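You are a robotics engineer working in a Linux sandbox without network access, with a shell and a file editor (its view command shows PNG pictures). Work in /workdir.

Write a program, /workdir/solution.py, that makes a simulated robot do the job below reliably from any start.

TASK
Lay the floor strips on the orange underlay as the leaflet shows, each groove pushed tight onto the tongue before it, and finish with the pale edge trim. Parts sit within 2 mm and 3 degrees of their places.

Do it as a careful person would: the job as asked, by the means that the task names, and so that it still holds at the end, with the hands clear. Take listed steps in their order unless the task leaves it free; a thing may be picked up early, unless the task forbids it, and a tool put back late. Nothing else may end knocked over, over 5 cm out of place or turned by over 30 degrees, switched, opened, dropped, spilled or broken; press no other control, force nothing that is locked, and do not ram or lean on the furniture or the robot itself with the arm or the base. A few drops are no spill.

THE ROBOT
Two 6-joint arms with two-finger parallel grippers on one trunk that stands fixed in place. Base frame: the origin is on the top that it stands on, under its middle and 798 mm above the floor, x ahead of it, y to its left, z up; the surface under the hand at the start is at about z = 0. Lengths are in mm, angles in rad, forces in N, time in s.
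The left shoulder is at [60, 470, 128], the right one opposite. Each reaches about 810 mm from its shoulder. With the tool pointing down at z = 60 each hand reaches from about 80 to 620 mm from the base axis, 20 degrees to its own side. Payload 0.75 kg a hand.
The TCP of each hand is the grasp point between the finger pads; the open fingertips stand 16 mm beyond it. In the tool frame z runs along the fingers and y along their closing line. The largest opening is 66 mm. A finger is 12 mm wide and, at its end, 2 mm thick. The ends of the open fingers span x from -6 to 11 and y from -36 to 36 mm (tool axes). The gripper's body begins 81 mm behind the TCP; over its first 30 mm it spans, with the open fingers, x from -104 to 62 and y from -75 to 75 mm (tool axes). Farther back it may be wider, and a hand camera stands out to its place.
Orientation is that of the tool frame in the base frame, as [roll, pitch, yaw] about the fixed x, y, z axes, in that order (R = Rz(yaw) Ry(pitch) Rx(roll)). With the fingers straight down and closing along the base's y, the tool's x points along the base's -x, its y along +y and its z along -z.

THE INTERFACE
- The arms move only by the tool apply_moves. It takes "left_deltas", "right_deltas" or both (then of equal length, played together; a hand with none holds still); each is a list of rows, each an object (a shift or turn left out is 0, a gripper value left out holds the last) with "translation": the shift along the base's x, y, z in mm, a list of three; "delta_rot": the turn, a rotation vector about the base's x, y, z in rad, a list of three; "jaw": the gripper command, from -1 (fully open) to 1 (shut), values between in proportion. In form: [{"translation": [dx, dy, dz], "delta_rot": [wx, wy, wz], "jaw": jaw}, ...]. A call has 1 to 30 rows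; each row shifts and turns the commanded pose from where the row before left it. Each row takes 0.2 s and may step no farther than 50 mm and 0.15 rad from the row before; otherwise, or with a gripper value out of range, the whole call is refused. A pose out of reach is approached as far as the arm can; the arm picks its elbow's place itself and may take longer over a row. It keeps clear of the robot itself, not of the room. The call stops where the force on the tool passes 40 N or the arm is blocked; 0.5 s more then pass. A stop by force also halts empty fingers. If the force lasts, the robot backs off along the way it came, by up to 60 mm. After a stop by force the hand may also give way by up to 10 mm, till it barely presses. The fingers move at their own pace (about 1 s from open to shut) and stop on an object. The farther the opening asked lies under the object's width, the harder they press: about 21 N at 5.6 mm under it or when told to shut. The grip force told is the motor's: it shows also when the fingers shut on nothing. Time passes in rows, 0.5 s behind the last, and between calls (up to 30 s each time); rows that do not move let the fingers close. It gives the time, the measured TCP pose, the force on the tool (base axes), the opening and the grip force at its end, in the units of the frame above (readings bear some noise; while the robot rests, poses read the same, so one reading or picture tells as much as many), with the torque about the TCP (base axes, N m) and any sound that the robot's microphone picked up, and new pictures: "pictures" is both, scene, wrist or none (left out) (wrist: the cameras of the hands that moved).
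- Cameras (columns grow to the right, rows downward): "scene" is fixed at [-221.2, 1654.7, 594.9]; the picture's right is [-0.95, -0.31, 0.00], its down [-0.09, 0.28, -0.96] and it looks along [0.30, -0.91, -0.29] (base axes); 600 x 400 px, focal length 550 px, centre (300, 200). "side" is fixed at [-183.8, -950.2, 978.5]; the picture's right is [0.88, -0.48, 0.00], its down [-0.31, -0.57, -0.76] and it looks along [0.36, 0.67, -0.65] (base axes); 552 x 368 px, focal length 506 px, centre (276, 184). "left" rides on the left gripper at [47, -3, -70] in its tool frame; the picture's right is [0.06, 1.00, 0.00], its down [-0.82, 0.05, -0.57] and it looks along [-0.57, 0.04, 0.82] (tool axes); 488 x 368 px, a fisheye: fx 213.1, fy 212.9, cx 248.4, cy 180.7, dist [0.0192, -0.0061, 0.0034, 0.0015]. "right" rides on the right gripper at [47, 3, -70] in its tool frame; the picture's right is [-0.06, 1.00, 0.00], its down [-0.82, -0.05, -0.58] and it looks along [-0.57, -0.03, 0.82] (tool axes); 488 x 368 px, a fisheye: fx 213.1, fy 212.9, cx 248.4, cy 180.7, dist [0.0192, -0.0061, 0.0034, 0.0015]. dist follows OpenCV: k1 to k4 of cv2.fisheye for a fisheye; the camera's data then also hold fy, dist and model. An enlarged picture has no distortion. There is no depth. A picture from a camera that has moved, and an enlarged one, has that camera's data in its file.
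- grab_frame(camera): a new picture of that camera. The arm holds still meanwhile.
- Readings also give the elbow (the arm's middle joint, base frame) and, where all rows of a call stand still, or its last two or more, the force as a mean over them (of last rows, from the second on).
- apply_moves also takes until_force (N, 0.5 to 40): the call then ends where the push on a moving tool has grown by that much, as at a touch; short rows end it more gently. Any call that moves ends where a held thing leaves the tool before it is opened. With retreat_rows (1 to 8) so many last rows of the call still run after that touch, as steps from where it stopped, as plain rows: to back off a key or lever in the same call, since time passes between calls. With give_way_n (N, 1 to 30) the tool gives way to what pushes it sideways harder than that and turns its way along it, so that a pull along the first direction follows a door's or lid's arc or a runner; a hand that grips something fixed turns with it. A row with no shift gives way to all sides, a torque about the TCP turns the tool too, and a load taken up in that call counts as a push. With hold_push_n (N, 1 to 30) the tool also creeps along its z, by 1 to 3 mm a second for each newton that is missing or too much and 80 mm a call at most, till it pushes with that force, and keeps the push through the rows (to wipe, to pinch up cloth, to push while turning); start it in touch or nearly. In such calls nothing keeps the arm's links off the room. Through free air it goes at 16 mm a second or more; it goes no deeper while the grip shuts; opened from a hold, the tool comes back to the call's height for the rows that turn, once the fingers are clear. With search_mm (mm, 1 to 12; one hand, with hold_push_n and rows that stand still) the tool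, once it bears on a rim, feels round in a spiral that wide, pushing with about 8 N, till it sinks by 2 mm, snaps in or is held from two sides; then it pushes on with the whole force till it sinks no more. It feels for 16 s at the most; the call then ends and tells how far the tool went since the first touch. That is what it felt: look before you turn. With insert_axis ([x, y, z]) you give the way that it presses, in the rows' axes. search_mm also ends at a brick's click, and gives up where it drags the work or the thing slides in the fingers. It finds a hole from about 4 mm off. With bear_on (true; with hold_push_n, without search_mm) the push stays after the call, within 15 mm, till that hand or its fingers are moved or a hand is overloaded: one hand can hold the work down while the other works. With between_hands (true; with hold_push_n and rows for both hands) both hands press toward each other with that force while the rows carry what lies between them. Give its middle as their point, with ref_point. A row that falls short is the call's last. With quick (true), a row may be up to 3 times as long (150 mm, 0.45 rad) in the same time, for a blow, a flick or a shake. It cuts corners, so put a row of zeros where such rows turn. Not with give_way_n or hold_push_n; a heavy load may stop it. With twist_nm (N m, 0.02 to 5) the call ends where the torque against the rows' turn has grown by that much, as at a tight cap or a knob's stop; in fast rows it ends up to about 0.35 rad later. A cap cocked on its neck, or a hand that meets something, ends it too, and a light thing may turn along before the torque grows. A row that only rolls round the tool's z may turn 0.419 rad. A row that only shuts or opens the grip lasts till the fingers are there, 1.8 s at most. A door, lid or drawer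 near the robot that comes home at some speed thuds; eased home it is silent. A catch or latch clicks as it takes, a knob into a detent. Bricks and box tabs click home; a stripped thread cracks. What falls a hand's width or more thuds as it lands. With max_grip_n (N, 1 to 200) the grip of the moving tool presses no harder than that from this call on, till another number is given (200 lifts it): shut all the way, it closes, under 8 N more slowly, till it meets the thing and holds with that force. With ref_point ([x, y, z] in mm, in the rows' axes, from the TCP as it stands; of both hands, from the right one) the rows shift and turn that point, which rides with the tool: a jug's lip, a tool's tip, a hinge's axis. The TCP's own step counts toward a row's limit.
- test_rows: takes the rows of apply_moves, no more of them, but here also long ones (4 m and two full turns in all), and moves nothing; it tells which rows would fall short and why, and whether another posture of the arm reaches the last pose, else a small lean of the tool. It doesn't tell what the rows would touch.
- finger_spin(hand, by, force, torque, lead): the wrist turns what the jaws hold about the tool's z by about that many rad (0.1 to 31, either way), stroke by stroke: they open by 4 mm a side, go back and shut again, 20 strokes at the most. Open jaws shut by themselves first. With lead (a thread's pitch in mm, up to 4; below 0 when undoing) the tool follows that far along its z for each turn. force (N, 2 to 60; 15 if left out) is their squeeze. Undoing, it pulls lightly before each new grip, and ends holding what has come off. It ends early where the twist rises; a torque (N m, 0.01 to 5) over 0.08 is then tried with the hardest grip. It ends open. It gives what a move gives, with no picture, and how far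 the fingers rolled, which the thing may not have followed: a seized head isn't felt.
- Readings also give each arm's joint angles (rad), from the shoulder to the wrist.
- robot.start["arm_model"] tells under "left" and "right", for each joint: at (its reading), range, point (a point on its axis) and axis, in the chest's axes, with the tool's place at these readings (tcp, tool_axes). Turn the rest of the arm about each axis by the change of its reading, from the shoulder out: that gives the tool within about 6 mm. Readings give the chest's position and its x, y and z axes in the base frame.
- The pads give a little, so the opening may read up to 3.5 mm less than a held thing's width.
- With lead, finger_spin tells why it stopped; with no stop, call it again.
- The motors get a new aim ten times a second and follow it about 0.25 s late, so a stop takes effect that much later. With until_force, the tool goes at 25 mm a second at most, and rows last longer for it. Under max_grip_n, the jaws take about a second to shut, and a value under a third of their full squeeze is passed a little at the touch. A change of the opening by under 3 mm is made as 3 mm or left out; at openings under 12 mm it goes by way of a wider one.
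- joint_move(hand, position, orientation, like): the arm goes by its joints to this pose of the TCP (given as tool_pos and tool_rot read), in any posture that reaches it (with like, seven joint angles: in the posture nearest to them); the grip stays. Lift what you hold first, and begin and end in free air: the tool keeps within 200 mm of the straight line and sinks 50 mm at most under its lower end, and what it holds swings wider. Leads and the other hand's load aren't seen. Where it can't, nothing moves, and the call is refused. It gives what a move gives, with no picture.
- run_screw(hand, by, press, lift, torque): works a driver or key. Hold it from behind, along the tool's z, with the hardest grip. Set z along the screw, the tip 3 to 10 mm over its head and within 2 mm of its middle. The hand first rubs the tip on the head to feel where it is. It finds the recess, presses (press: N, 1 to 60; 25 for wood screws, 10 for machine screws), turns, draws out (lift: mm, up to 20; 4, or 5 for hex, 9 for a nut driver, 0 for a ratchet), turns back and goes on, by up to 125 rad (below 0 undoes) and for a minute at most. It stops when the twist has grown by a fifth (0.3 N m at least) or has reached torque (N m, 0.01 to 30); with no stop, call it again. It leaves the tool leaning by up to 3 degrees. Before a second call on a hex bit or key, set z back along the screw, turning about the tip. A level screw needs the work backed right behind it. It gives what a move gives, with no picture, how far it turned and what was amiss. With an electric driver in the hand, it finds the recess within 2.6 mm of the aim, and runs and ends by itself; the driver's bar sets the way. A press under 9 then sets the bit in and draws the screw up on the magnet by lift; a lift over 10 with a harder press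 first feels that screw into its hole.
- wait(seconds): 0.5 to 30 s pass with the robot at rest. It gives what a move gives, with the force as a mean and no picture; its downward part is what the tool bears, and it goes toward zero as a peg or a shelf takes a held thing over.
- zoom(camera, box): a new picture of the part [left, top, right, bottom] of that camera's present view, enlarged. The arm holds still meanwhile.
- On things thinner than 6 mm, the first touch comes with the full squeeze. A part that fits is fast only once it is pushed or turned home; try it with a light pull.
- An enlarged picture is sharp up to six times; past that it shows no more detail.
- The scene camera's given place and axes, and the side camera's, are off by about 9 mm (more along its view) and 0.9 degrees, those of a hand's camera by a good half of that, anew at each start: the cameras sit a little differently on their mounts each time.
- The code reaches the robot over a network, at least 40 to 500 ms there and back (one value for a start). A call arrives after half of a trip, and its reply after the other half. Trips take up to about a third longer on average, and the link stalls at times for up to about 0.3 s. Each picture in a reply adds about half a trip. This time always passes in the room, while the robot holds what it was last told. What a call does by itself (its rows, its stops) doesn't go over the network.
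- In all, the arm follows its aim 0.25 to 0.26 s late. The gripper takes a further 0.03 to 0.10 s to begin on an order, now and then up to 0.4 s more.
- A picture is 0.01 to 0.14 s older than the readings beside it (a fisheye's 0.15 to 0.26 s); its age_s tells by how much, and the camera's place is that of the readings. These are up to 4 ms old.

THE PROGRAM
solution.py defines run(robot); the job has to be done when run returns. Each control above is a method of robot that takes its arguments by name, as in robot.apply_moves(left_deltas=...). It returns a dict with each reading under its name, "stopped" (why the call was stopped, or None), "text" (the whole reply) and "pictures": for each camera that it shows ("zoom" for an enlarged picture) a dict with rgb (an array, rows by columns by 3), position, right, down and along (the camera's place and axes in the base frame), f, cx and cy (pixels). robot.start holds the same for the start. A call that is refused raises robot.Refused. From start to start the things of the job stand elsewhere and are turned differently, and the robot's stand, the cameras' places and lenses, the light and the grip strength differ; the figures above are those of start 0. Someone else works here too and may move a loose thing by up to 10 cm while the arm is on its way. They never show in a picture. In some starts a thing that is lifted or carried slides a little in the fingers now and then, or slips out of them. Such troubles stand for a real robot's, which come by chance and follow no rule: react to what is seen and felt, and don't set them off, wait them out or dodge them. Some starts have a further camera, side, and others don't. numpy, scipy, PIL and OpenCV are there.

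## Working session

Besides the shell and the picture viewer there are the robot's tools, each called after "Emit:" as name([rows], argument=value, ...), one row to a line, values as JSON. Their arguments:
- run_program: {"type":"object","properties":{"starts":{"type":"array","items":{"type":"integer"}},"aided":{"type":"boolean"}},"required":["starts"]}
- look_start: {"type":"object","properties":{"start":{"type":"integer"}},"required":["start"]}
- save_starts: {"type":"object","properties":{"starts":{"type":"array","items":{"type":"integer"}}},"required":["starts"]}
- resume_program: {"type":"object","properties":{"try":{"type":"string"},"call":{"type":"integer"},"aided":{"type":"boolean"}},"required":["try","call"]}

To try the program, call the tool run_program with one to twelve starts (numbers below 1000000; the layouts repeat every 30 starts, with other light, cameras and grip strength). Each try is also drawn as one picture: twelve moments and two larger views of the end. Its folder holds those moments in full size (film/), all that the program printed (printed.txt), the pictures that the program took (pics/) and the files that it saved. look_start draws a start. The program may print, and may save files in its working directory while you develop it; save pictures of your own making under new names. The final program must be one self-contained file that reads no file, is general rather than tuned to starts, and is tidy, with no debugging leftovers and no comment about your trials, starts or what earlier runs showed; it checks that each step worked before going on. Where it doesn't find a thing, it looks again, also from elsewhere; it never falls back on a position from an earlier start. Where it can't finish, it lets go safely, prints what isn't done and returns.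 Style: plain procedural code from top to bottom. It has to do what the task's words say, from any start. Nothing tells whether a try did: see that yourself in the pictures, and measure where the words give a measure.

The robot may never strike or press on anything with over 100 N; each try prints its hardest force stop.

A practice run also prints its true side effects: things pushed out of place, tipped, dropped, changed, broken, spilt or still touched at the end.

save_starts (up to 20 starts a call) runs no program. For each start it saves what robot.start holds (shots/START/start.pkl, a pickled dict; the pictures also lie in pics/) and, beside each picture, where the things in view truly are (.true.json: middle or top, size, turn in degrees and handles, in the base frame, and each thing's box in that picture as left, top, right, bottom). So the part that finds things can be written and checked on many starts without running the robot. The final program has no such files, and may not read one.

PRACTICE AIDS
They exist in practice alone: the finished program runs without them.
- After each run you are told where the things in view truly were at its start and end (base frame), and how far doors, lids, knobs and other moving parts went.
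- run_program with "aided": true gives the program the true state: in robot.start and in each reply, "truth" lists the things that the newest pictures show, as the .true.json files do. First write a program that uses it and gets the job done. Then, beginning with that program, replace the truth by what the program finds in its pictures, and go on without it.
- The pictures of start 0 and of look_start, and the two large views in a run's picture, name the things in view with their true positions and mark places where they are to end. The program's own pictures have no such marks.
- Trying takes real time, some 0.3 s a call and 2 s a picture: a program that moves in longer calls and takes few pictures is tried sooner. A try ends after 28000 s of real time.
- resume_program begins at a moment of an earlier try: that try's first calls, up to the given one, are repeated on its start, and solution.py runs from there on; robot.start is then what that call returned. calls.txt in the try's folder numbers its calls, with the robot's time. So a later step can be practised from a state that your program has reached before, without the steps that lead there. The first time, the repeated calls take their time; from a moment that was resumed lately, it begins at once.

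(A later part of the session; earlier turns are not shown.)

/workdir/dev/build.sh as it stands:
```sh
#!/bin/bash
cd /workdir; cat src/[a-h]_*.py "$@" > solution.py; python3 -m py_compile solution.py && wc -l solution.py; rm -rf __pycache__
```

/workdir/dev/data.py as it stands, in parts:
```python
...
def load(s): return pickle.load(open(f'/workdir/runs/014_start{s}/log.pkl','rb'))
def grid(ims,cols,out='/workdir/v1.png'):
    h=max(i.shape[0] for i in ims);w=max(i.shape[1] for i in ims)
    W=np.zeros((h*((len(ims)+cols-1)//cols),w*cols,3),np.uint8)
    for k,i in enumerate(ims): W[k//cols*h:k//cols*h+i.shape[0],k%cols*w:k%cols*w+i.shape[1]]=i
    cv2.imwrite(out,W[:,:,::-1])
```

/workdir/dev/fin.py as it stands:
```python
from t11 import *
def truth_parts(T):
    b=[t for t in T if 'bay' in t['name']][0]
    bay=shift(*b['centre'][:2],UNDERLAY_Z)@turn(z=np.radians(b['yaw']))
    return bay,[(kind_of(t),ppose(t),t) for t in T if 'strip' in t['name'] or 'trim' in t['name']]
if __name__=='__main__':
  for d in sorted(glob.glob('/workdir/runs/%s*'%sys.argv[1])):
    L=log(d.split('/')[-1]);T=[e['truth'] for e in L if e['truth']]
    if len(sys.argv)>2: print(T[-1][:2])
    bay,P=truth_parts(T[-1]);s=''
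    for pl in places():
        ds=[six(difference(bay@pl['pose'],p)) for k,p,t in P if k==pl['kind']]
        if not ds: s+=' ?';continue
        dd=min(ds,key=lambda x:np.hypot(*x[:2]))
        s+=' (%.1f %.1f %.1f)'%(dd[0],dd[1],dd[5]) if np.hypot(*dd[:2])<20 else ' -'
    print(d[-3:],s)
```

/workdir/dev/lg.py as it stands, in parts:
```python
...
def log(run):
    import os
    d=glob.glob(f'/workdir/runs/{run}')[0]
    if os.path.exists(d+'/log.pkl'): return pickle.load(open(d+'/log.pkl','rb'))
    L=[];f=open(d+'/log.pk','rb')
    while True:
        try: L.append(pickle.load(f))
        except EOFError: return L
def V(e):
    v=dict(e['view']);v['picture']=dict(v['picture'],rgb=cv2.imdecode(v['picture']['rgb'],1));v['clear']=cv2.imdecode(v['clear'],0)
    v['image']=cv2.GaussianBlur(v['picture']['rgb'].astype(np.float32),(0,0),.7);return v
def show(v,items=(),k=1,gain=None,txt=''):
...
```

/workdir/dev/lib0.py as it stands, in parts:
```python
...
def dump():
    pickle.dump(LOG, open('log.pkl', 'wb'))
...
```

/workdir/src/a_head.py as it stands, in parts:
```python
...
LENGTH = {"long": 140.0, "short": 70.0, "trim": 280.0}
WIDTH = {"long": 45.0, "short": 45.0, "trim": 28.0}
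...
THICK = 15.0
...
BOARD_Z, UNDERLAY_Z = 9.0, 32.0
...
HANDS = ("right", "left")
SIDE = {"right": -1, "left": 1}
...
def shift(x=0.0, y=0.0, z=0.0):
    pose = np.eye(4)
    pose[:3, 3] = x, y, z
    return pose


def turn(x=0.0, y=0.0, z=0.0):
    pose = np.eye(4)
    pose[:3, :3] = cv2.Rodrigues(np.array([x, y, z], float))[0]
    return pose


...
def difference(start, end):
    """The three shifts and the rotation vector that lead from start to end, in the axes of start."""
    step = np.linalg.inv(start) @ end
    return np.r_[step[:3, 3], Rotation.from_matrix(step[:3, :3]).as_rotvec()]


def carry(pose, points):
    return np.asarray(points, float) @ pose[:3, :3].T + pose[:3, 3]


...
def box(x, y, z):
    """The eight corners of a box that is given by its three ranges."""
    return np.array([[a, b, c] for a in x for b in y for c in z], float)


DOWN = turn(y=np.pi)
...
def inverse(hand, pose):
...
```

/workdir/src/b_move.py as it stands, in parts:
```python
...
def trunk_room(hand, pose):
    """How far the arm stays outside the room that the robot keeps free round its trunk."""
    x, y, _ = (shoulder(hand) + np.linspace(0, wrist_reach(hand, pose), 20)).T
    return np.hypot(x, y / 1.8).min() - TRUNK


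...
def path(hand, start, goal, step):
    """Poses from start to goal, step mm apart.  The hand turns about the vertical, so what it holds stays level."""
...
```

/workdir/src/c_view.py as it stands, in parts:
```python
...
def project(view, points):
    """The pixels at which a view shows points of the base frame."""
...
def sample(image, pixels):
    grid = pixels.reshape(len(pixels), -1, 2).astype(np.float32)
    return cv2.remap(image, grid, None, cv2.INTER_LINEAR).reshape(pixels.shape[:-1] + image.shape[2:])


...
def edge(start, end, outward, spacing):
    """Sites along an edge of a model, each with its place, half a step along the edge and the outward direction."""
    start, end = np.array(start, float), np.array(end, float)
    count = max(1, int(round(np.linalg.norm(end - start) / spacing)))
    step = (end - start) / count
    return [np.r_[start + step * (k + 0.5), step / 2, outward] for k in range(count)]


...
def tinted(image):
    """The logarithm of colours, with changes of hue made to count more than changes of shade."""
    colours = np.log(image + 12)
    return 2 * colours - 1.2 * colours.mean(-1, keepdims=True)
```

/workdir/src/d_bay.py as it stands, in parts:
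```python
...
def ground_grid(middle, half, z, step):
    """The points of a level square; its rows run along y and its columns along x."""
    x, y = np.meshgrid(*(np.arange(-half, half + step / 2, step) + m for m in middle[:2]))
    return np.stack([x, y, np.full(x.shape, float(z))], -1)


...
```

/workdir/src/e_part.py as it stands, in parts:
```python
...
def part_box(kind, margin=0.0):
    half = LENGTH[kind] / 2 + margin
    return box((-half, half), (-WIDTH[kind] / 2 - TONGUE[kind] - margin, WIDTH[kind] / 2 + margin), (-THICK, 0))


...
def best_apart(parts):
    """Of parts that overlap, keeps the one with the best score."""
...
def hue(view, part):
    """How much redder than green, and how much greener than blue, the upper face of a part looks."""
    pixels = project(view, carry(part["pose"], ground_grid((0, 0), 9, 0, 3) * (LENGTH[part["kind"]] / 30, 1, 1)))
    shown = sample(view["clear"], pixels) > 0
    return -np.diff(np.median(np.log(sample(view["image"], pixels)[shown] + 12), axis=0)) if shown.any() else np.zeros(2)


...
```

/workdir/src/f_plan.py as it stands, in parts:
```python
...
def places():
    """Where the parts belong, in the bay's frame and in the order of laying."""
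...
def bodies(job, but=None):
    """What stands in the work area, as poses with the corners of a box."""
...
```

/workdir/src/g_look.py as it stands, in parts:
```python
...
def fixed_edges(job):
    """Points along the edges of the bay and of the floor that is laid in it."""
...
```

```bash
cd /workdir && dev/build.sh && cat dev/t11.py dev/data.py dev/s1.py && cd dev && cat > d1.py <<'E'
from fin import *
import pickle
D=[]
for d in sorted(glob.glob('/workdir/runs/021*')):
    L=log(d.split('/')[-1])
    for n in range(16):
        es=[e for e in L if e['tag']=='drop%d'%n]
        if es and 'fell' in es[-1]: D.append(dict(run=d[-3:],n=n,es=es,fell=es[-1]['fell'],kind=es[-1]['kind'],mid=es[-1]['mid']))
pickle.dump(D,open('drops.pkl','wb'));print(len(D),[len(x['es']) for x in D]);print(D[0]['fell']);print([t['name'] for t in D[0]['es'][0]['truth']])
ims=[]
for x in D:
    if x['fell']['tilt']>50:
        ims+=[show(V(e),(),1,.8,'%s %d %s %d'%(x['run'],x['n'],x['kind'],x['fell']['tilt'])) for e in x['es']]+[np.zeros((368,488,3),np.uint8)]*(3-len(x['es']))
grid(ims,3)
E
python3 -W ignore d1.py; python3 -c "
import json;T=json.load(open('/workdir/start0/pics/000_scene.true.json')) if __import__('os').path.exists('/workdir/start0/pics/000_scene.true.json') else None
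import glob;print(glob.glob('/workdir/shots/1/*'),glob.glob('/workdir/shots/1/pics/*'))"
```

```text
1343 solution.py
from lg import *
def kind_of(t): return 'trim' if 'trim' in t['name'] else t['name'].split()[0]
def ppose(t):
    k=kind_of(t); return shift(*t['centre'])@turn(z=np.radians(t['yaw']-90))@shift(0,TONGUE[k]/2,7.5)
if __name__=='__main__':
    ims=[]
    for r,t0,z in (('016_start40',90,22),('016_start45',85,22),('016_start48',117,22),('016_start53',105,22),('015_start2',500,52),('015_start2',504,22)):
        e=[e for e in log(r) if e['tag']=='examine' and abs(e['t']-t0)<1][0];v=V(e)
        f=search_parts(v,v['tool'][:2,3],200,z);print(r,[(round(s,2),k,p[:3,3].round(),is_wood(v,k,p)) for s,k,p in f])
        ims.append(show(v,[(p,part_sites(k),(0,255,255)) for s,k,p in f],1.2,.8))
    grid(ims,3)
import pickle,glob,numpy as np,cv2
STARTS=[1,4,5,7,8,9,15,18,21,23,27,49]
def load(s): return pickle.load(open(f'/workdir/runs/014_start{s}/log.pkl','rb'))
def grid(ims,cols,out='/workdir/v1.png'):
    h=max(i.shape[0] for i in ims);w=max(i.shape[1] for i in ims)
    W=np.zeros((h*((len(ims)+cols-1)//cols),w*cols,3),np.uint8)
    for k,i in enumerate(ims): W[k//cols*h:k//cols*h+i.shape[0],k%cols*w:k%cols*w+i.shape[1]]=i
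    cv2.imwrite(out,W[:,:,::-1])
from lg import *
L=log(sys.argv[1]);ims=[]
for i in map(int,sys.argv[2:]):
    e=L[i];v=V(e);print(i,e['tag'],e['t'],v['picture']['rgb'].shape)
    im=v['picture']['rgb'];im=cv2.resize(im,(640,int(640*im.shape[0]/im.shape[1])));im=np.clip(255*(im/255.)**.8,0,255).astype(np.uint8)
    o=np.zeros((484,640,3),np.uint8);o[:min(484,len(im))]=im[:484];cv2.putText(o,'%d %s'%(i,e['tag']),(4,14),0,.5,(255,255,255));ims.append(o)
grid(ims,3 if len(ims)>4 else 2)
59 [3, 3, 3, 3, 3, 3, 3, 3, 3, 3, 3, 3, 3, 3, 3, 3, 3, 3, 3, 3, 3, 3, 3, 3, 3, 3, 3, 3, 3, 3, 3, 3, 3, 3, 3, 3, 3, 3, 3, 3, 3, 3, 3, 3, 3, 3, 3, 3, 3, 3, 3, 3, 3, 3, 3, 3, 3, 3, 3]
{'name': 'long floor strip', 'centre': [327.0, -102.0, 65.0], 'size': [50.0, 140.0, 15.0], 'yaw': 103.0, 'tilt': 16, 'foot_top_z': [47.0, 84.0]}
['sample bay', 'long floor strip', 'long floor strip', 'short floor strip', 'long floor strip', 'short floor strip', 'long floor strip', 'long floor strip', 'short floor strip', 'long floor strip', 'short floor strip', 'pale edge trim', 'grey work board', 'leaflet']
['/workdir/shots/1/start.pkl', '/workdir/shots/1/pics'] ['/workdir/shots/1/pics/000_scene.png', '/workdir/shots/1/pics/000_left.json', '/workdir/shots/1/pics/000_left.png', '/workdir/shots/1/pics/000_side.true.json', '/workdir/shots/1/pics/000_scene.json', '/workdir/shots/1/pics/000_scene.true.json', '/workdir/shots/1/pics/000_right.true.json', '/workdir/shots/1/pics/000_right.png', '/workdir/shots/1/pics/000_left.true.json', '/workdir/shots/1/pics/000_side.json', '/workdir/shots/1/pics/000_right.json', '/workdir/shots/1/pics/000_side.png']
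```

View /workdir/v1.png

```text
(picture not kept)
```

```bash
cd /workdir/dev && cat > d2.py <<'E'
from fin import *
import pickle
D=pickle.load(open('drops.pkl','rb'))
PLAN_HALF,PLAN_STEP=270.0,1.35
def edge_maps(view, middle, fixed):
    pixels = project(view, ground_grid(middle, PLAN_HALF, 0, PLAN_STEP))
    down, across = np.gradient(tinted(sample(view["image"], pixels)), axis=(0, 1))
    tensor = ndimage.gaussian_filter(((across + 1j * down) ** 2).sum(2), 1)
    strength = np.sqrt(np.abs(tensor))
    worth = np.maximum(strength - 0.02, 0) * (strength > 1.1 * ndimage.gaussian_filter(strength, 1.5))
    known = cv2.erode(sample(view["clear"], pixels), np.ones((5, 5))) > 0
    new = cKDTree(project(view, fixed)).query(pixels, distance_upper_bound=2.0)[0] > 2
    maps = []
    for angle in np.arange(16) * np.pi / 8:
        along = (worth / (worth + 0.025) * known * np.exp(-5 * (1 + np.cos(np.angle(tensor) - angle))) * np.where(new,1,OLD)).astype(np.float32)
        near = [cv2.GaussianBlur(cv2.dilate(along, np.ones((size, size))), (0, 0), size / 2.5) for size in (5, 3, 2)]
        maps.append([(m - 0.12 - 0.6*cv2.GaussianBlur(m, (0, 0), 9)) * known for m in near])
    return np.array(maps).swapaxes(0, 1)
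OLD=.35
CORNERS = box((-1, 1), (-1, 1), (-1, 1)).astype(np.float32)
EDGES = np.array([(k, k + bit) for k in range(8) for bit in (4, 2, 1) if not k & bit])
def support(eyes, maps, middle, half, centres, axes):
    corners = centres[:, None] + (CORNERS * half) @ axes.swapaxes(1, 2)
    total = 0
    for eye, plan in zip(eyes, maps):
        facing = np.einsum("ni,nij->nj", eye - centres, axes)[:, None] * (CORNERS[EDGES].sum(1) / 2) > half + 12
        spots = (eye[:2] - middle + PLAN_HALF + (corners - eye)[..., :2] * eye[2] / (eye[2] - corners[..., 2:])) / PLAN_STEP + 0.5
        spots = np.clip(spots, 0, plan.shape[1] - 1).astype(np.float32).view(np.complex64)[..., 0]
        start, run = spots[:, EDGES[:, 0]], spots[:, EDGES[:, 1]] - spots[:, EDGES[:, 0]]
        way = np.rint(np.angle(run) * 16 / np.pi).astype(int) % 16
        met = sum(plan[way, point.imag.astype(int), point.real.astype(int)] for share in (0.08, 0.29, 0.5, 0.71, 0.92) for point in [start + share * run])
        total += (met * np.abs(run) ** POW * facing.any(2)).sum(1)
    return total/5/len(eyes)
POW=.5
def search_part(views, kind, middle, fixed, seed=0, N=200000):
    chance = np.random.default_rng(seed)
    half, eyes = np.array([LENGTH[kind], WIDTH[kind], THICK]) / 2, [view["camera"][:3, 3] for view in views]
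    maps = [edge_maps(view, middle, fixed) for view in views]
    angles = np.c_[chance.standard_t(2, N) * 0.4, chance.standard_t(2, N) * 12 / half[0] , chance.uniform(0, np.pi, N)]
    axes = Rotation.from_euler("xyz", angles).as_matrix()
    centres = np.c_[chance.normal(middle, 45, (N, 2)), np.abs(axes[:, 2]) @ half + BOARD_Z + np.abs(chance.normal(0, 24, N))]
    merit = support(eyes, [m[0] for m in maps], middle, half, centres, axes)
    for stage, count in enumerate(np.geomspace(4000, 60, 24).astype(int)):
        best = np.argsort(-merit)[:count]
        steps = chance.standard_t(3, (count, 12, 6)) * (5, 2, 4, 0.15, 5 / half[0], 2 / half[0]) * chance.choice([0.15, 0.4, 1], (count, 12, 1))
        steps[:, 0] = 0
        centres = (centres[best, None] + steps[..., :3] @ axes[best].swapaxes(1, 2)).reshape(-1, 3)
        axes = (axes[best, None] @ Rotation.from_rotvec(steps[..., 3:].reshape(-1, 3)).as_matrix().reshape(count, 12, 3, 3)).reshape(-1, 3, 3)
        merit = support(eyes, [m[stage // 8] for m in maps], middle, half, centres, axes)
        merit -= np.maximum(BOARD_Z - 4 + np.abs(axes[:, 2]) @ half - centres[:, 2], 0)
        keep = merit.reshape(count, 12).argmax(1) + 12 * np.arange(count)
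        centres, axes, merit = centres[keep], axes[keep], merit[keep]
    found = []
    for k in np.argsort(-merit):
        pose = shift(*centres[k]); pose[:3, :3] = axes[k]
        found.append({"kind": kind, "pose": pose @ turn(x=np.pi * (pose[2, 2] < 0)) @ shift(z=THICK / 2), "score": merit[k]})
    return best_apart(found)
def jobof(e): return dict(bay=e['bay'],laid=places()[:e['laid']],loose=e['loose'])
def err(p,t):
    c=carry(p['pose'],(0,0,-7.5)); tilt=np.degrees(np.arccos(p['pose'][2,2])); tt=min(t['tilt'],180-t['tilt'])
    return np.linalg.norm(c[:2]-t['centre'][:2]),c[2]-t['centre'][2],tilt-tt
def one(i):
    x=D[i];views=[V(e) for e in x['es']];t0=time.time()
    F=search_part(views,x['kind'],x['mid'][:2],fixed_edges(jobof(x['es'][0])))
    s=''
    for p in F[:4]:
        e=err(p,x['fell']);T=[t for t in x['es'][-1]['truth'] if t['name'].startswith(x['kind']) or x['kind'] in t['name']]
        s+=' %s%.1f'%('*' if e[0]<7 else 'o' if min(err(p,t)[0] for t in T)<7 else '',p['score'])+('(%.0f %.0f %.0f)'%e if e[0]<20 else '')
    return i,F,'%d %s %s %s %d %.0fs'%(i,x['run'],x['n'],x['kind'],x['fell']['tilt'],time.time()-t0)+s
if __name__=='__main__':
    import multiprocessing as mp
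    cv2.setNumThreads(0)
    R={}
    for i,F,s in mp.Pool(2).imap(one,[int(a) for a in sys.argv[1:]] or range(len(D))): print(s,flush=True);R[i]=F
    pickle.dump(R,open('d2.pkl','wb'))
E
OMP_NUM_THREADS=1 OPENBLAS_NUM_THREADS=1 python3 -W ignore d2.py
```

```text
0 151 0 long 16 3s 13.8(8 -1 -0) o10.9
1 151 1 short 2 3s *14.5(4 0 6)
2 151 2 long 15 3s 14.8(8 -0 1)
3 151 3 short 9 3s *11.8(5 -3 2)
4 151 4 short 8 3s *16.7(6 0 1)
5 151 5 short 8 3s 12.2(8 -3 2)
6 151 6 short 7 3s 14.8(8 -3 4)
7 151 7 trim 20 3s *26.2(6 1 -11)
8 151 8 short 90 3s *12.7(3 -1 -0) 9.0
9 151 9 short 61 3s *17.4(4 -1 -1) 15.0
10 152 0 long 20 3s o20.5
11 152 1 short 17 3s *12.8(3 -4 2)
12 152 2 short 11 3s *16.4(4 2 -0)
13 152 3 short 0 3s *13.1(5 1 1)
14 152 4 long 168 3s *12.0(6 1 -0) o9.4
15 152 5 trim 3 3s *23.0(4 3 -0)
16 152 6 long 12 3s *15.0(4 5 -3)
17 152 8 short 0 3s *14.4(5 -3 5)
18 152 9 short 6 3s *15.9(4 1 3)
19 152 10 trim 20 3s *16.2(5 1 1)
20 152 12 short 15 3s 12.4 o11.3 9.6 *8.3(4 3 -3)
21 152 13 long 6 3s *15.5(2 10 4)
22 152 14 short 14 3s 17.8
23 152 15 long 19 3s o17.0 13.6 *13.5(4 1 -4)
24 154 0 short 11 3s *17.3(2 3 -7)
25 154 1 short 0 2s *13.5(4 -1 9)
26 154 3 long 6 3s *18.1(3 2 3)
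27 154 4 short 8 3s *11.9(6 4 2)
28 154 5 trim 17 3s *17.8(3 2 -3)
29 154 6 long 32 3s o13.5
30 154 7 short 4 3s *12.2(2 1 -1) 12.1
31 154 8 short 0 3s *14.2(4 0 3) 12.6
32 154 9 long 11 3s *14.5(1 6 -2)
33 154 12 long 4 3s *19.2(3 -3 4)
34 154 13 long 6 3s *14.7(3 2 -0) o13.1
35 157 0 short 0 3s *21.5(7 3 12)
36 157 1 long 0 3s 16.7(9 1 9)
37 157 2 long 20 3s 21.1(11 2 -3)
38 157 3 long 15 3s 12.9
39 157 4 short 7 3s 18.1
40 157 6 short 7 3s *14.7(7 -1 -6)
41 157 7 long 10 3s 20.9 18.5(10 1 -4)
42 157 8 short 9 3s 14.6 *14.0(6 -0 -4)
43 157 9 long 14 3s 20.5(7 1 -2) 18.9
44 157 10 short 16 3s *14.9(4 -4 -8)
45 157 11 long 25 3s 15.2(8 1 -3)
46 157 12 short 8 3s *16.7(6 13 1)
47 157 13 short 23 3s 14.1(9 1 -1) o12.9
48 157 14 short 24 3s 14.2 13.5
49 159 0 short 180 3s *16.5(2 7 7)
50 159 1 short 36 3s *16.6(2 2 -2)
51 159 2 short 0 3s o15.5 o13.3 *12.7(3 1 4)
52 159 3 short 37 3s *17.0(4 2 -1)
53 159 4 long 18 3s *18.5(4 1 -0)
54 161 0 short 15 3s *15.6(4 2 9)
55 161 1 long 158 3s *16.4(3 1 -10)
56 161 2 short 13 3s *12.4(5 1 1)
57 161 3 short 13 3s *11.1(3 1 -8) o9.8
58 161 4 long 15 3s *16.1(2 2 -8)
```

```bash
cd /workdir/dev && python3 - <<'E'
s=open('d2.py').read()
s=s.replace("def err(p,t):\n    c=carry(p['pose'],(0,0,-7.5))","""for x in D:
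    e=x['es'][-1];b=truth_parts(e['truth'])[0]
    if abs(difference(b,e['bay'])[5])>2: b=b@turn(z=np.pi)
    G=e['bay']@np.linalg.inv(b)
    for t in {id(t):t for t in e['truth']+[x['fell']]}.values(): t['centre']=list(carry(G,t['centre']))
def err(p,t):\n    c=carry(p['pose'],(0,0,-7.5))""")
open('d2.py','w').write(s)
E
cat > d3.py <<'E'
from d2 import *
R=pickle.load(open(sys.argv[1],'rb'));ims=[]
for i in map(int,sys.argv[2:]):
    x=D[i]
    for e in x['es']:
        v=V(e);items=[(p['pose'],np.array([s for a,b in EDGES for s in edge(*(part_box(p['kind'])[[a,b]]),(0,0,0),5)]),c) for p,c in zip(R[i][:2],((0,255,255),(255,0,255)))]
        im=show(v,items+[(shift(*x['fell']['centre']),np.zeros((1,3)),(0,255,0))],1,.8,'%d %s %d'%(i,x['kind'],x['fell']['tilt']))
        q=project(v,x['fell']['centre']);cv2.circle(im,q.astype(int).tolist(),5,(0,255,0),2);ims.append(im[:300])
grid(ims,3)
E
OMP_NUM_THREADS=1 OPENBLAS_NUM_THREADS=1 python3 -W ignore d2.py | grep -v 's \*'; python3 -W ignore d3.py d2.pkl 10 22 29 38 39 48
```

```text
10 152 0 long 20 3s o20.5
20 152 12 short 15 3s 12.4 o11.3 9.6 *8.3(2 3 -3)
22 152 14 short 14 3s o17.8
23 152 15 long 19 3s o17.0 13.6 *13.5(3 1 -4)
24 154 0 short 11 3s 17.3(7 3 -7)
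28 154 5 trim 17 3s 17.8(8 2 -3)
29 154 6 long 32 3s o13.5
38 157 3 long 15 3s o12.9
39 157 4 short 7 3s o18.1
41 157 7 long 10 3s o20.9 *18.5(6 1 -4)
42 157 8 short 9 3s o14.6 *14.0(2 -0 -4)
48 157 14 short 24 3s o14.2 o13.5
51 159 2 short 0 3s o15.5 o13.3 *12.7(5 1 4)
```

View /workdir/v1.png

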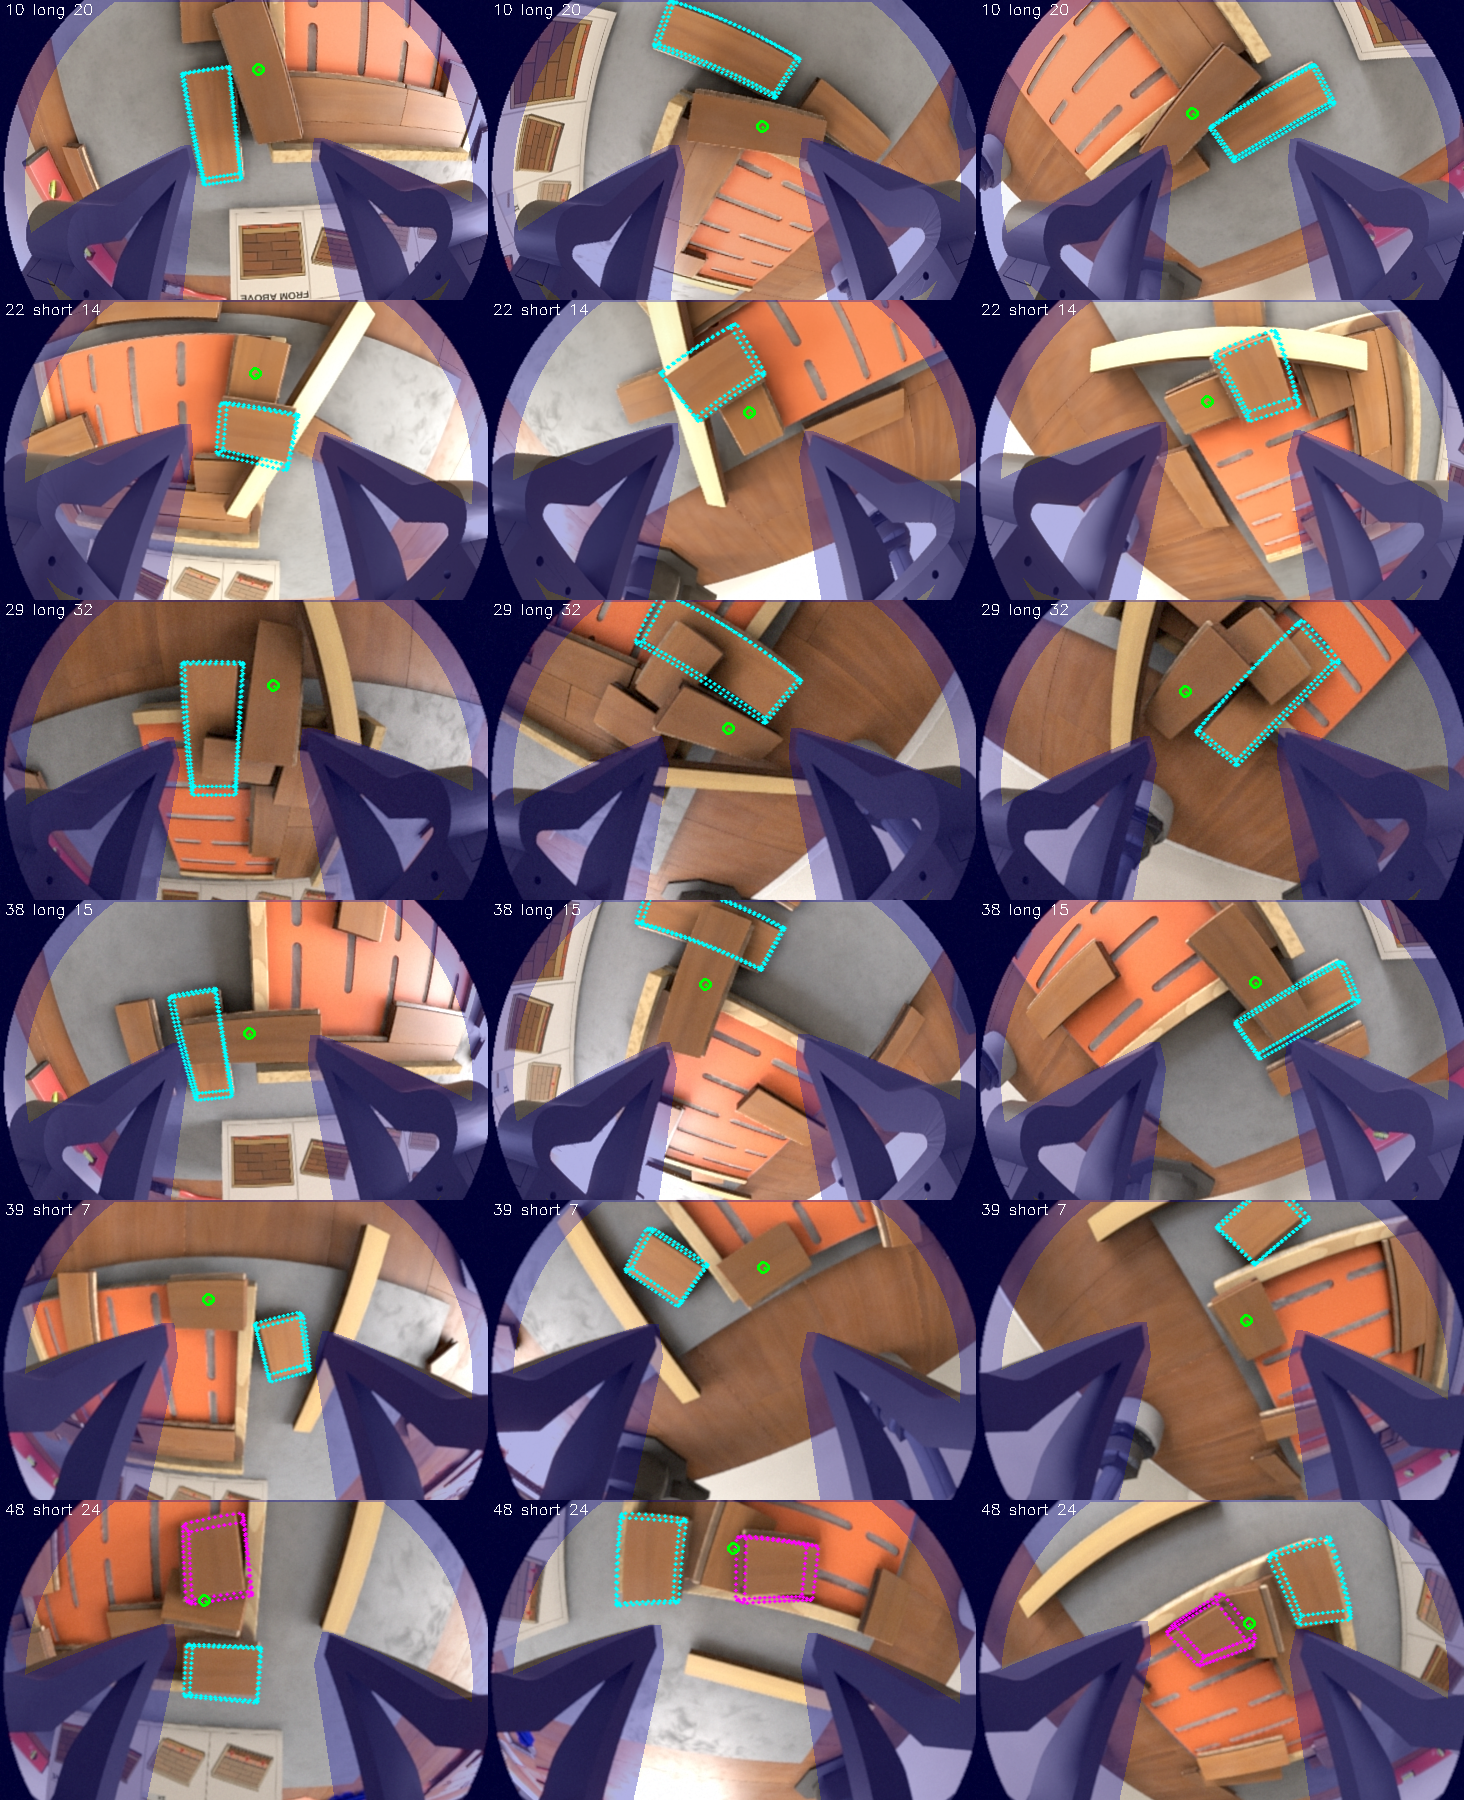

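```bash
cd /workdir/dev && python3 - <<'E'
s=open('d2.py').read()
a=s.index('def search_part');b=s.index('def jobof')
s=s[:a]+'''def height_map(obstacles, middle):
    heights = np.full(ground_grid(middle, PLAN_HALF, 0, PLAN_STEP).shape[:2], BOARD_Z, np.float32)
    for corners in sorted((carry(*body) for body in obstacles), key=lambda corners: corners[1::2, 2].min()):
        outline = cv2.convexHull(((corners[:, :2] - middle + PLAN_HALF) / PLAN_STEP).astype(np.int32))
        cv2.fillConvexPoly(heights, outline, corners[1::2, 2].min())
    return cv2.erode(heights, np.ones((7, 7)))
def sunk(heights, middle, half, centres, axes):
    points = centres[:, None] + (box((-1, 0, 1), (-1, 0, 1), (-1, 1)) * half) @ axes.swapaxes(1, 2)
    x, y = np.clip((points[..., :2] - middle + PLAN_HALF) / PLAN_STEP, 0, len(heights) - 1).astype(int).T
    return (heights[y, x] - points[..., 2].T).max(0)
def search_part(views, kind, middle, job, seed=0, N=200000):
    chance = np.random.default_rng(seed)
    half, eyes = np.array([LENGTH[kind], WIDTH[kind], THICK]) / 2, [view["camera"][:3, 3] for view in views]
    maps, heights = [edge_maps(view, middle, fixed_edges(job)) for view in views], height_map(bodies(job), middle)
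    angles = np.c_[chance.standard_t(2, N) * 0.4, chance.standard_t(2, N) * 12 / half[0] , chance.uniform(0, np.pi, N)]
    axes = Rotation.from_euler("xyz", angles).as_matrix()
    centres = np.c_[chance.normal(middle, 45, (N, 2)), np.zeros(N)]
    centres[:, 2] = sunk(heights, middle, half, centres, axes) + chance.standard_t(2, N).clip(-1, 8) * 3
    merit = support(eyes, [m[0] for m in maps], middle, half, centres, axes)
    for stage, count in enumerate(np.geomspace(4000, 100, 24).astype(int)):
        best = np.argsort(-merit)[:count]
        steps = chance.standard_t(3, (count, 12, 6)) * (5, 2, 4, 0.15, 5 / half[0], 2 / half[0]) * chance.choice([0.15, 0.4, 1], (count, 12, 1))
        steps[:, 0] = 0
        centres = (centres[best, None] + steps[..., :3] @ axes[best].swapaxes(1, 2)).reshape(-1, 3)
        axes = (axes[best, None] @ Rotation.from_rotvec(steps[..., 3:].reshape(-1, 3)).as_matrix().reshape(count, 12, 3, 3)).reshape(-1, 3, 3)
        merit = support(eyes, [m[stage // 8] for m in maps], middle, half, centres, axes)
        merit -= np.maximum(sunk(heights, middle, half, centres, axes) - 3, 0)
        keep = merit.reshape(count, 12).argmax(1) + 12 * np.arange(count)
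        centres, axes, merit = centres[keep], axes[keep], merit[keep]
    found = []
    for k in np.argsort(-merit):
        pose = shift(*centres[k]); pose[:3, :3] = axes[k]
        found.append({"kind": kind, "pose": pose @ turn(x=np.pi * (pose[2, 2] < 0)) @ shift(z=THICK / 2), "score": merit[k]})
    return best_apart(found)
'''+s[b:]
s=s.replace("fixed_edges(jobof(x['es'][0])))","jobof(x['es'][0]))").replace("e[0]<7","e[0]<9").replace("T)<7","T)<9")
open('d2.py','w').write(s)
E
OMP_NUM_THREADS=1 OPENBLAS_NUM_THREADS=1 python3 -W ignore d2.py
```

```text
0 151 0 long 16 4s *14.2(4 -0 1) o12.3
1 151 1 short 2 4s *14.6(3 0 8)
2 151 2 long 15 4s *14.7(4 -1 0)
3 151 3 short 9 3s *11.2(2 -2 1)
4 151 4 short 8 4s *16.7(2 -0 2)
5 151 5 short 8 4s *12.0(4 -1 0)
6 151 6 short 7 3s *14.5(4 -3 -0)
7 151 7 trim 20 3s *26.3(4 0 -11)
8 151 8 short 90 4s *12.8(2 1 -2) 8.7 7.4 6.8
9 151 9 short 61 4s *17.6(3 -1 -1) o15.4
10 152 0 long 20 3s o16.2
11 152 1 short 17 3s *12.9(2 -3 3)
12 152 2 short 11 3s *16.3(3 2 1)
13 152 3 short 0 3s *13.1(3 -1 2)
14 152 4 long 168 3s *12.3(5 0 0) 11.3
15 152 5 trim 3 3s *23.1(2 3 -1)
16 152 6 long 12 4s *14.8(3 5 -2)
17 152 8 short 0 3s *14.0(4 -1 3)
18 152 9 short 6 3s *15.9(2 1 1)
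19 152 10 trim 20 4s 12.9
20 152 12 short 15 3s 11.8 o11.3 9.4 *8.2(3 2 -5)
21 152 13 long 6 3s *15.3(1 13 4)
22 152 14 short 14 3s o18.3
23 152 15 long 19 3s o16.6 *12.9(3 1 -4)
24 154 0 short 11 3s *17.0(6 3 -5)
25 154 1 short 0 3s *13.2(4 0 8)
26 154 3 long 6 3s *18.2(5 2 2)
27 154 4 short 8 3s *12.1(4 2 2)
28 154 5 trim 17 3s *17.7(9 2 -2)
29 154 6 long 32 4s o12.2 *11.7(2 7 1) 7.1
30 154 7 short 4 3s *12.0(6 2 2)
31 154 8 short 0 3s *14.5(3 -0 1) o12.1
32 154 9 long 11 4s *14.6(5 2 -1)
33 154 12 long 4 3s *19.1(2 -2 1)
34 154 13 long 6 4s *14.0(5 3 0) o13.2
35 157 0 short 0 3s *21.4(3 2 12)
36 157 1 long 0 3s *16.7(5 0 2)
37 157 2 long 20 3s *21.1(6 1 -5)
38 157 3 long 15 3s o12.6
39 157 4 short 7 3s o13.5 *12.0(4 1 5)
40 157 6 short 7 3s *14.7(1 1 -5)
41 157 7 long 10 3s o21.5 *18.5(6 1 -4)
42 157 8 short 9 3s o14.3 *13.9(2 1 -3)
43 157 9 long 14 4s *20.7(2 2 1) o18.9
44 157 10 short 16 3s *15.0(2 -2 -5)
45 157 11 long 25 3s *15.4(3 2 -3)
46 157 12 short 8 3s *16.8(1 13 2)
47 157 13 short 23 3s *14.1(3 1 -2) o12.8
48 157 14 short 24 3s o14.0 o13.1
49 159 0 short 180 4s *16.8(1 8 10)
50 159 1 short 36 3s *16.7(1 1 -1)
51 159 2 short 0 3s o15.6 o13.6 *12.6(5 1 4)
52 159 3 short 37 3s *17.1(2 4 -0)
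53 159 4 long 18 4s *18.0(6 0 1)
54 161 0 short 15 3s *15.7(2 2 9)
55 161 1 long 158 4s *16.5(1 3 -5)
56 161 2 short 13 3s *12.6(2 1 0)
57 161 3 short 13 4s *11.4(2 -0 -9)
58 161 4 long 15 4s *16.4(3 2 -7)
```

```bash
cd /workdir/dev && cat > k1.py <<'E'
from lg import *
S=pickle.load(open('/workdir/shots/1/start.pkl','rb'))
m=S['arm_model']['left'];print(m if not isinstance(m,dict) else {k:v for k,v in m.items()})
def inv2(h,p):
    q=inverse(h,p)
    if abs(q[3])>np.pi/2: q[3]-=np.pi*np.sign(q[3]);q[4]*=-1;q[5]-=np.pi*np.sign(q[5])
    return q
for x,z in ((300,180),(380,180),(300,130),(380,250)):
  for h in HANDS:
    for way in (0,np.pi):
        p=shift(x,0,z)@turn(x=-SIDE[h]*np.pi/2)@turn(z=way)@DOWN
        print(x,z,h,way>0,p[:3,2].round(),inv2(h,p),inv2(h,p@shift(z=-70)),'%.0f'%trunk_room(h,p))
E
python3 -W ignore k1.py
```

```text
{'at': [0.8868, 0.18972, 0.0, 1.3186, -0.00052, 1.64497, 0.88471], 'range': [[-3.05433, 3.05433], [-1.81514, 1.22173], [0.0, 0.0], [0.03491, 3.10669], [-3.05433, 3.05433], [-1.8326, 2.19911], [-3.05433, 3.05433]], 'point': [[60.0, 470.0, -48.0], [60.0, 470.0, 0.0], [60.0, 470.0, 0.0], [132.7, 380.8, 283.4], [258.8, 226.1, 295.9], [321.9, 148.8, 302.2], [321.1, 149.7, 197.5]], 'axis': [[0.0, 0.0, -1.0], [0.7751, 0.6319, 0.0], [0.0, 0.0, 0.0], [0.7751, 0.6319, 0.0], [-0.6306, 0.7736, -0.0625], [0.7751, 0.6319, 0.0006], [0.0069, -0.0094, 0.9999]], 'slides': [False, False, False, False, False, False, False], 'tcp': [320.6, 150.6, 102.5], 'tool_axes': [[-1.0, 0.0013, 0.0061], [0.0013, 1.0, 0.0094], [-0.0061, 0.0094, -0.9999]]}
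300 180 right False [ 0.  1. -0.] [ 0.84  0.32  2.04 -0.89 -1.02  2.15] [ 0.7   0.21  2.24 -1.   -1.15  2.14] 81
300 180 right True [-0.  1. -0.] [ 0.84  0.32  2.04 -0.89 -1.02 -0.99] [ 0.7   0.21  2.24 -1.   -1.15 -1.  ] 81
300 180 left False [ 0. -1. -0.] [-0.84  0.32  2.04  0.89 -1.02 -2.15] [-0.7   0.21  2.24  1.   -1.15 -2.14] 81
300 180 left True [-0. -1. -0.] [-0.84  0.32  2.04  0.89 -1.02  0.99] [-0.7   0.21  2.24  1.   -1.15  1.  ] 81
380 180 right False [ 0.  1. -0.] [ 0.7   0.46  1.8  -1.08 -1.05  2.32] [ 0.56  0.36  1.98 -1.16 -1.18  2.29] 90
380 180 right True [-0.  1. -0.] [ 0.7   0.46  1.8  -1.08 -1.05 -0.82] [ 0.56  0.36  1.98 -1.16 -1.18 -0.85] 90
380 180 left False [ 0. -1. -0.] [-0.7   0.46  1.8   1.08 -1.05 -2.32] [-0.56  0.36  1.98  1.16 -1.18 -2.29] 90
380 180 left True [-0. -1. -0.] [-0.7   0.46  1.8   1.08 -1.05  0.82] [-0.56  0.36  1.98  1.16 -1.18  0.85] 90
300 130 right False [ 0.  1. -0.] [ 0.84  0.45  2.06 -0.83 -1.11  2.02] [ 0.7   0.36  2.25 -0.95 -1.24  2.  ] 81
300 130 right True [-0.  1. -0.] [ 0.84  0.45  2.06 -0.83 -1.11 -1.12] [ 0.7   0.36  2.25 -0.95 -1.24 -1.15] 81
300 130 left False [ 0. -1. -0.] [-0.84  0.45  2.06  0.83 -1.11 -2.02] [-0.7   0.36  2.25  0.95 -1.24 -2.  ] 81
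300 130 left True [-0. -1. -0.] [-0.84  0.45  2.06  0.83 -1.11  1.12] [-0.7   0.36  2.25  0.95 -1.24  1.15] 81
380 250 right False [ 0.  1. -0.] [ 0.7   0.33  1.73 -1.19 -0.97  2.53] [ 0.56  0.22  1.91 -1.25 -1.1   2.51] 90
380 250 right True [-0.  1. -0.] [ 0.7   0.33  1.73 -1.19 -0.97 -0.61] [ 0.56  0.22  1.91 -1.25 -1.1  -0.63] 90
380 250 left False [ 0. -1. -0.] [-0.7   0.33  1.73  1.19 -0.97 -2.53] [-0.56  0.22  1.91  1.25 -1.1  -2.51] 90
380 250 left True [-0. -1. -0.] [-0.7   0.33  1.73  1.19 -0.97  0.61] [-0.56  0.22  1.91  1.25 -1.1   0.63] 90
```

```bash
cd /workdir/dev && cat > h1.py <<'E'
from fin import *
import multiprocessing as mp
def one(d):
    L=log(d.split('/')[-1]);wood={};out=[]
    first=[e for e in L if e['tag']=='examine'][0]['loose']
    for h in HANDS:
        hs=[]
        for e in [e for e in L if e['tag']=='survey' and e['hand']==h][:3]:
            v=V(e)
            for p in first:
                if p['kind']!='trim' and p['score']>.6 and np.linalg.norm(p['pose'][:2,3]-v['tool'][:2,3])<260:
                    c=hue(v,p)
                    if c.any(): hs.append(c)
        wood[h]=np.median(hs,0) if hs else np.array([.43,.43])
    for k,e in enumerate(L[:-1]):
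        if e['tag']=='examine' and L[k+1]['tag']=='zoom' and L[k+1]['fits'] and e['truth']:
            p=max(L[k+1]['fits'][-2:],key=lambda f:f['merit'])
            if p['kind']=='trim': continue
            t=min([t for t in e['truth'] if 'strip' in t['name']],key=lambda t:np.linalg.norm(p['pose'][:2,3]-t['centre'][:2]))
            c=hue(V(e),p);w=wood[e['hand']];out.append((int(d[-3:]),k,t['tilt'],*(c-w),np.arctan2(*c)-np.arctan2(*w),*w))
    for e in L:
        if e['tag'].startswith('drop') and 'fell' in e and e['fell']['tilt']>120:
            t=e['fell'];p=dict(kind='short',pose=shift(*t['centre'])@turn(z=np.radians(t['yaw']-90))@shift(z=7));c=hue(V(e),p);w=wood[e['hand']];out.append((int(d[-3:]),-1,t['tilt'],*(c-w),np.arctan2(*c)-np.arctan2(*w),*w))
    return out
cv2.setNumThreads(0)
A=np.array([r for o in mp.Pool(2).map(one,sorted(glob.glob('/workdir/runs/019*')+glob.glob('/workdir/runs/021*'))) for r in o])
up=A[A[:,2]<90];print(len(up));print(np.percentile(up[:,3:],[0,1,5,50,95,100],axis=0));print(up[np.argsort(up[:,5])[:6]]);print(A[A[:,2]>90])
E
OMP_NUM_THREADS=1 python3 -W ignore h1.py
```

```text
291
[[-0.34 -0.3  -0.2   0.29  0.35]
 [-0.07 -0.14 -0.07  0.29  0.35]
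 [-0.02 -0.03 -0.05  0.35  0.36]
 [ 0.02  0.03  0.    0.41  0.39]
 [ 0.38  0.21  0.2   0.44  0.48]
 [ 0.39  0.22  0.3   0.45  0.51]]
[[125.   131.     0.    -0.34  -0.3   -0.2    0.42   0.41]
 [130.    35.    10.    -0.05   0.05  -0.11   0.45   0.47]
 [131.    46.     9.     0.01   0.1   -0.08   0.42   0.47]
 [120.    67.     0.     0.03   0.08  -0.07   0.39   0.36]
 [121.    48.     0.     0.04   0.11  -0.07   0.35   0.4 ]
 [159.    18.     0.     0.05   0.11  -0.07   0.36   0.36]]
[[122.    83.   174.    -0.17  -0.01  -0.25   0.4    0.39]
 [152.    -1.   168.    -0.12   0.07  -0.24   0.42   0.4 ]
 [159.    -1.   180.    -0.15  -0.02  -0.2    0.41   0.49]
 [161.    -1.   158.    -0.12   0.08  -0.26   0.39   0.42]]
```

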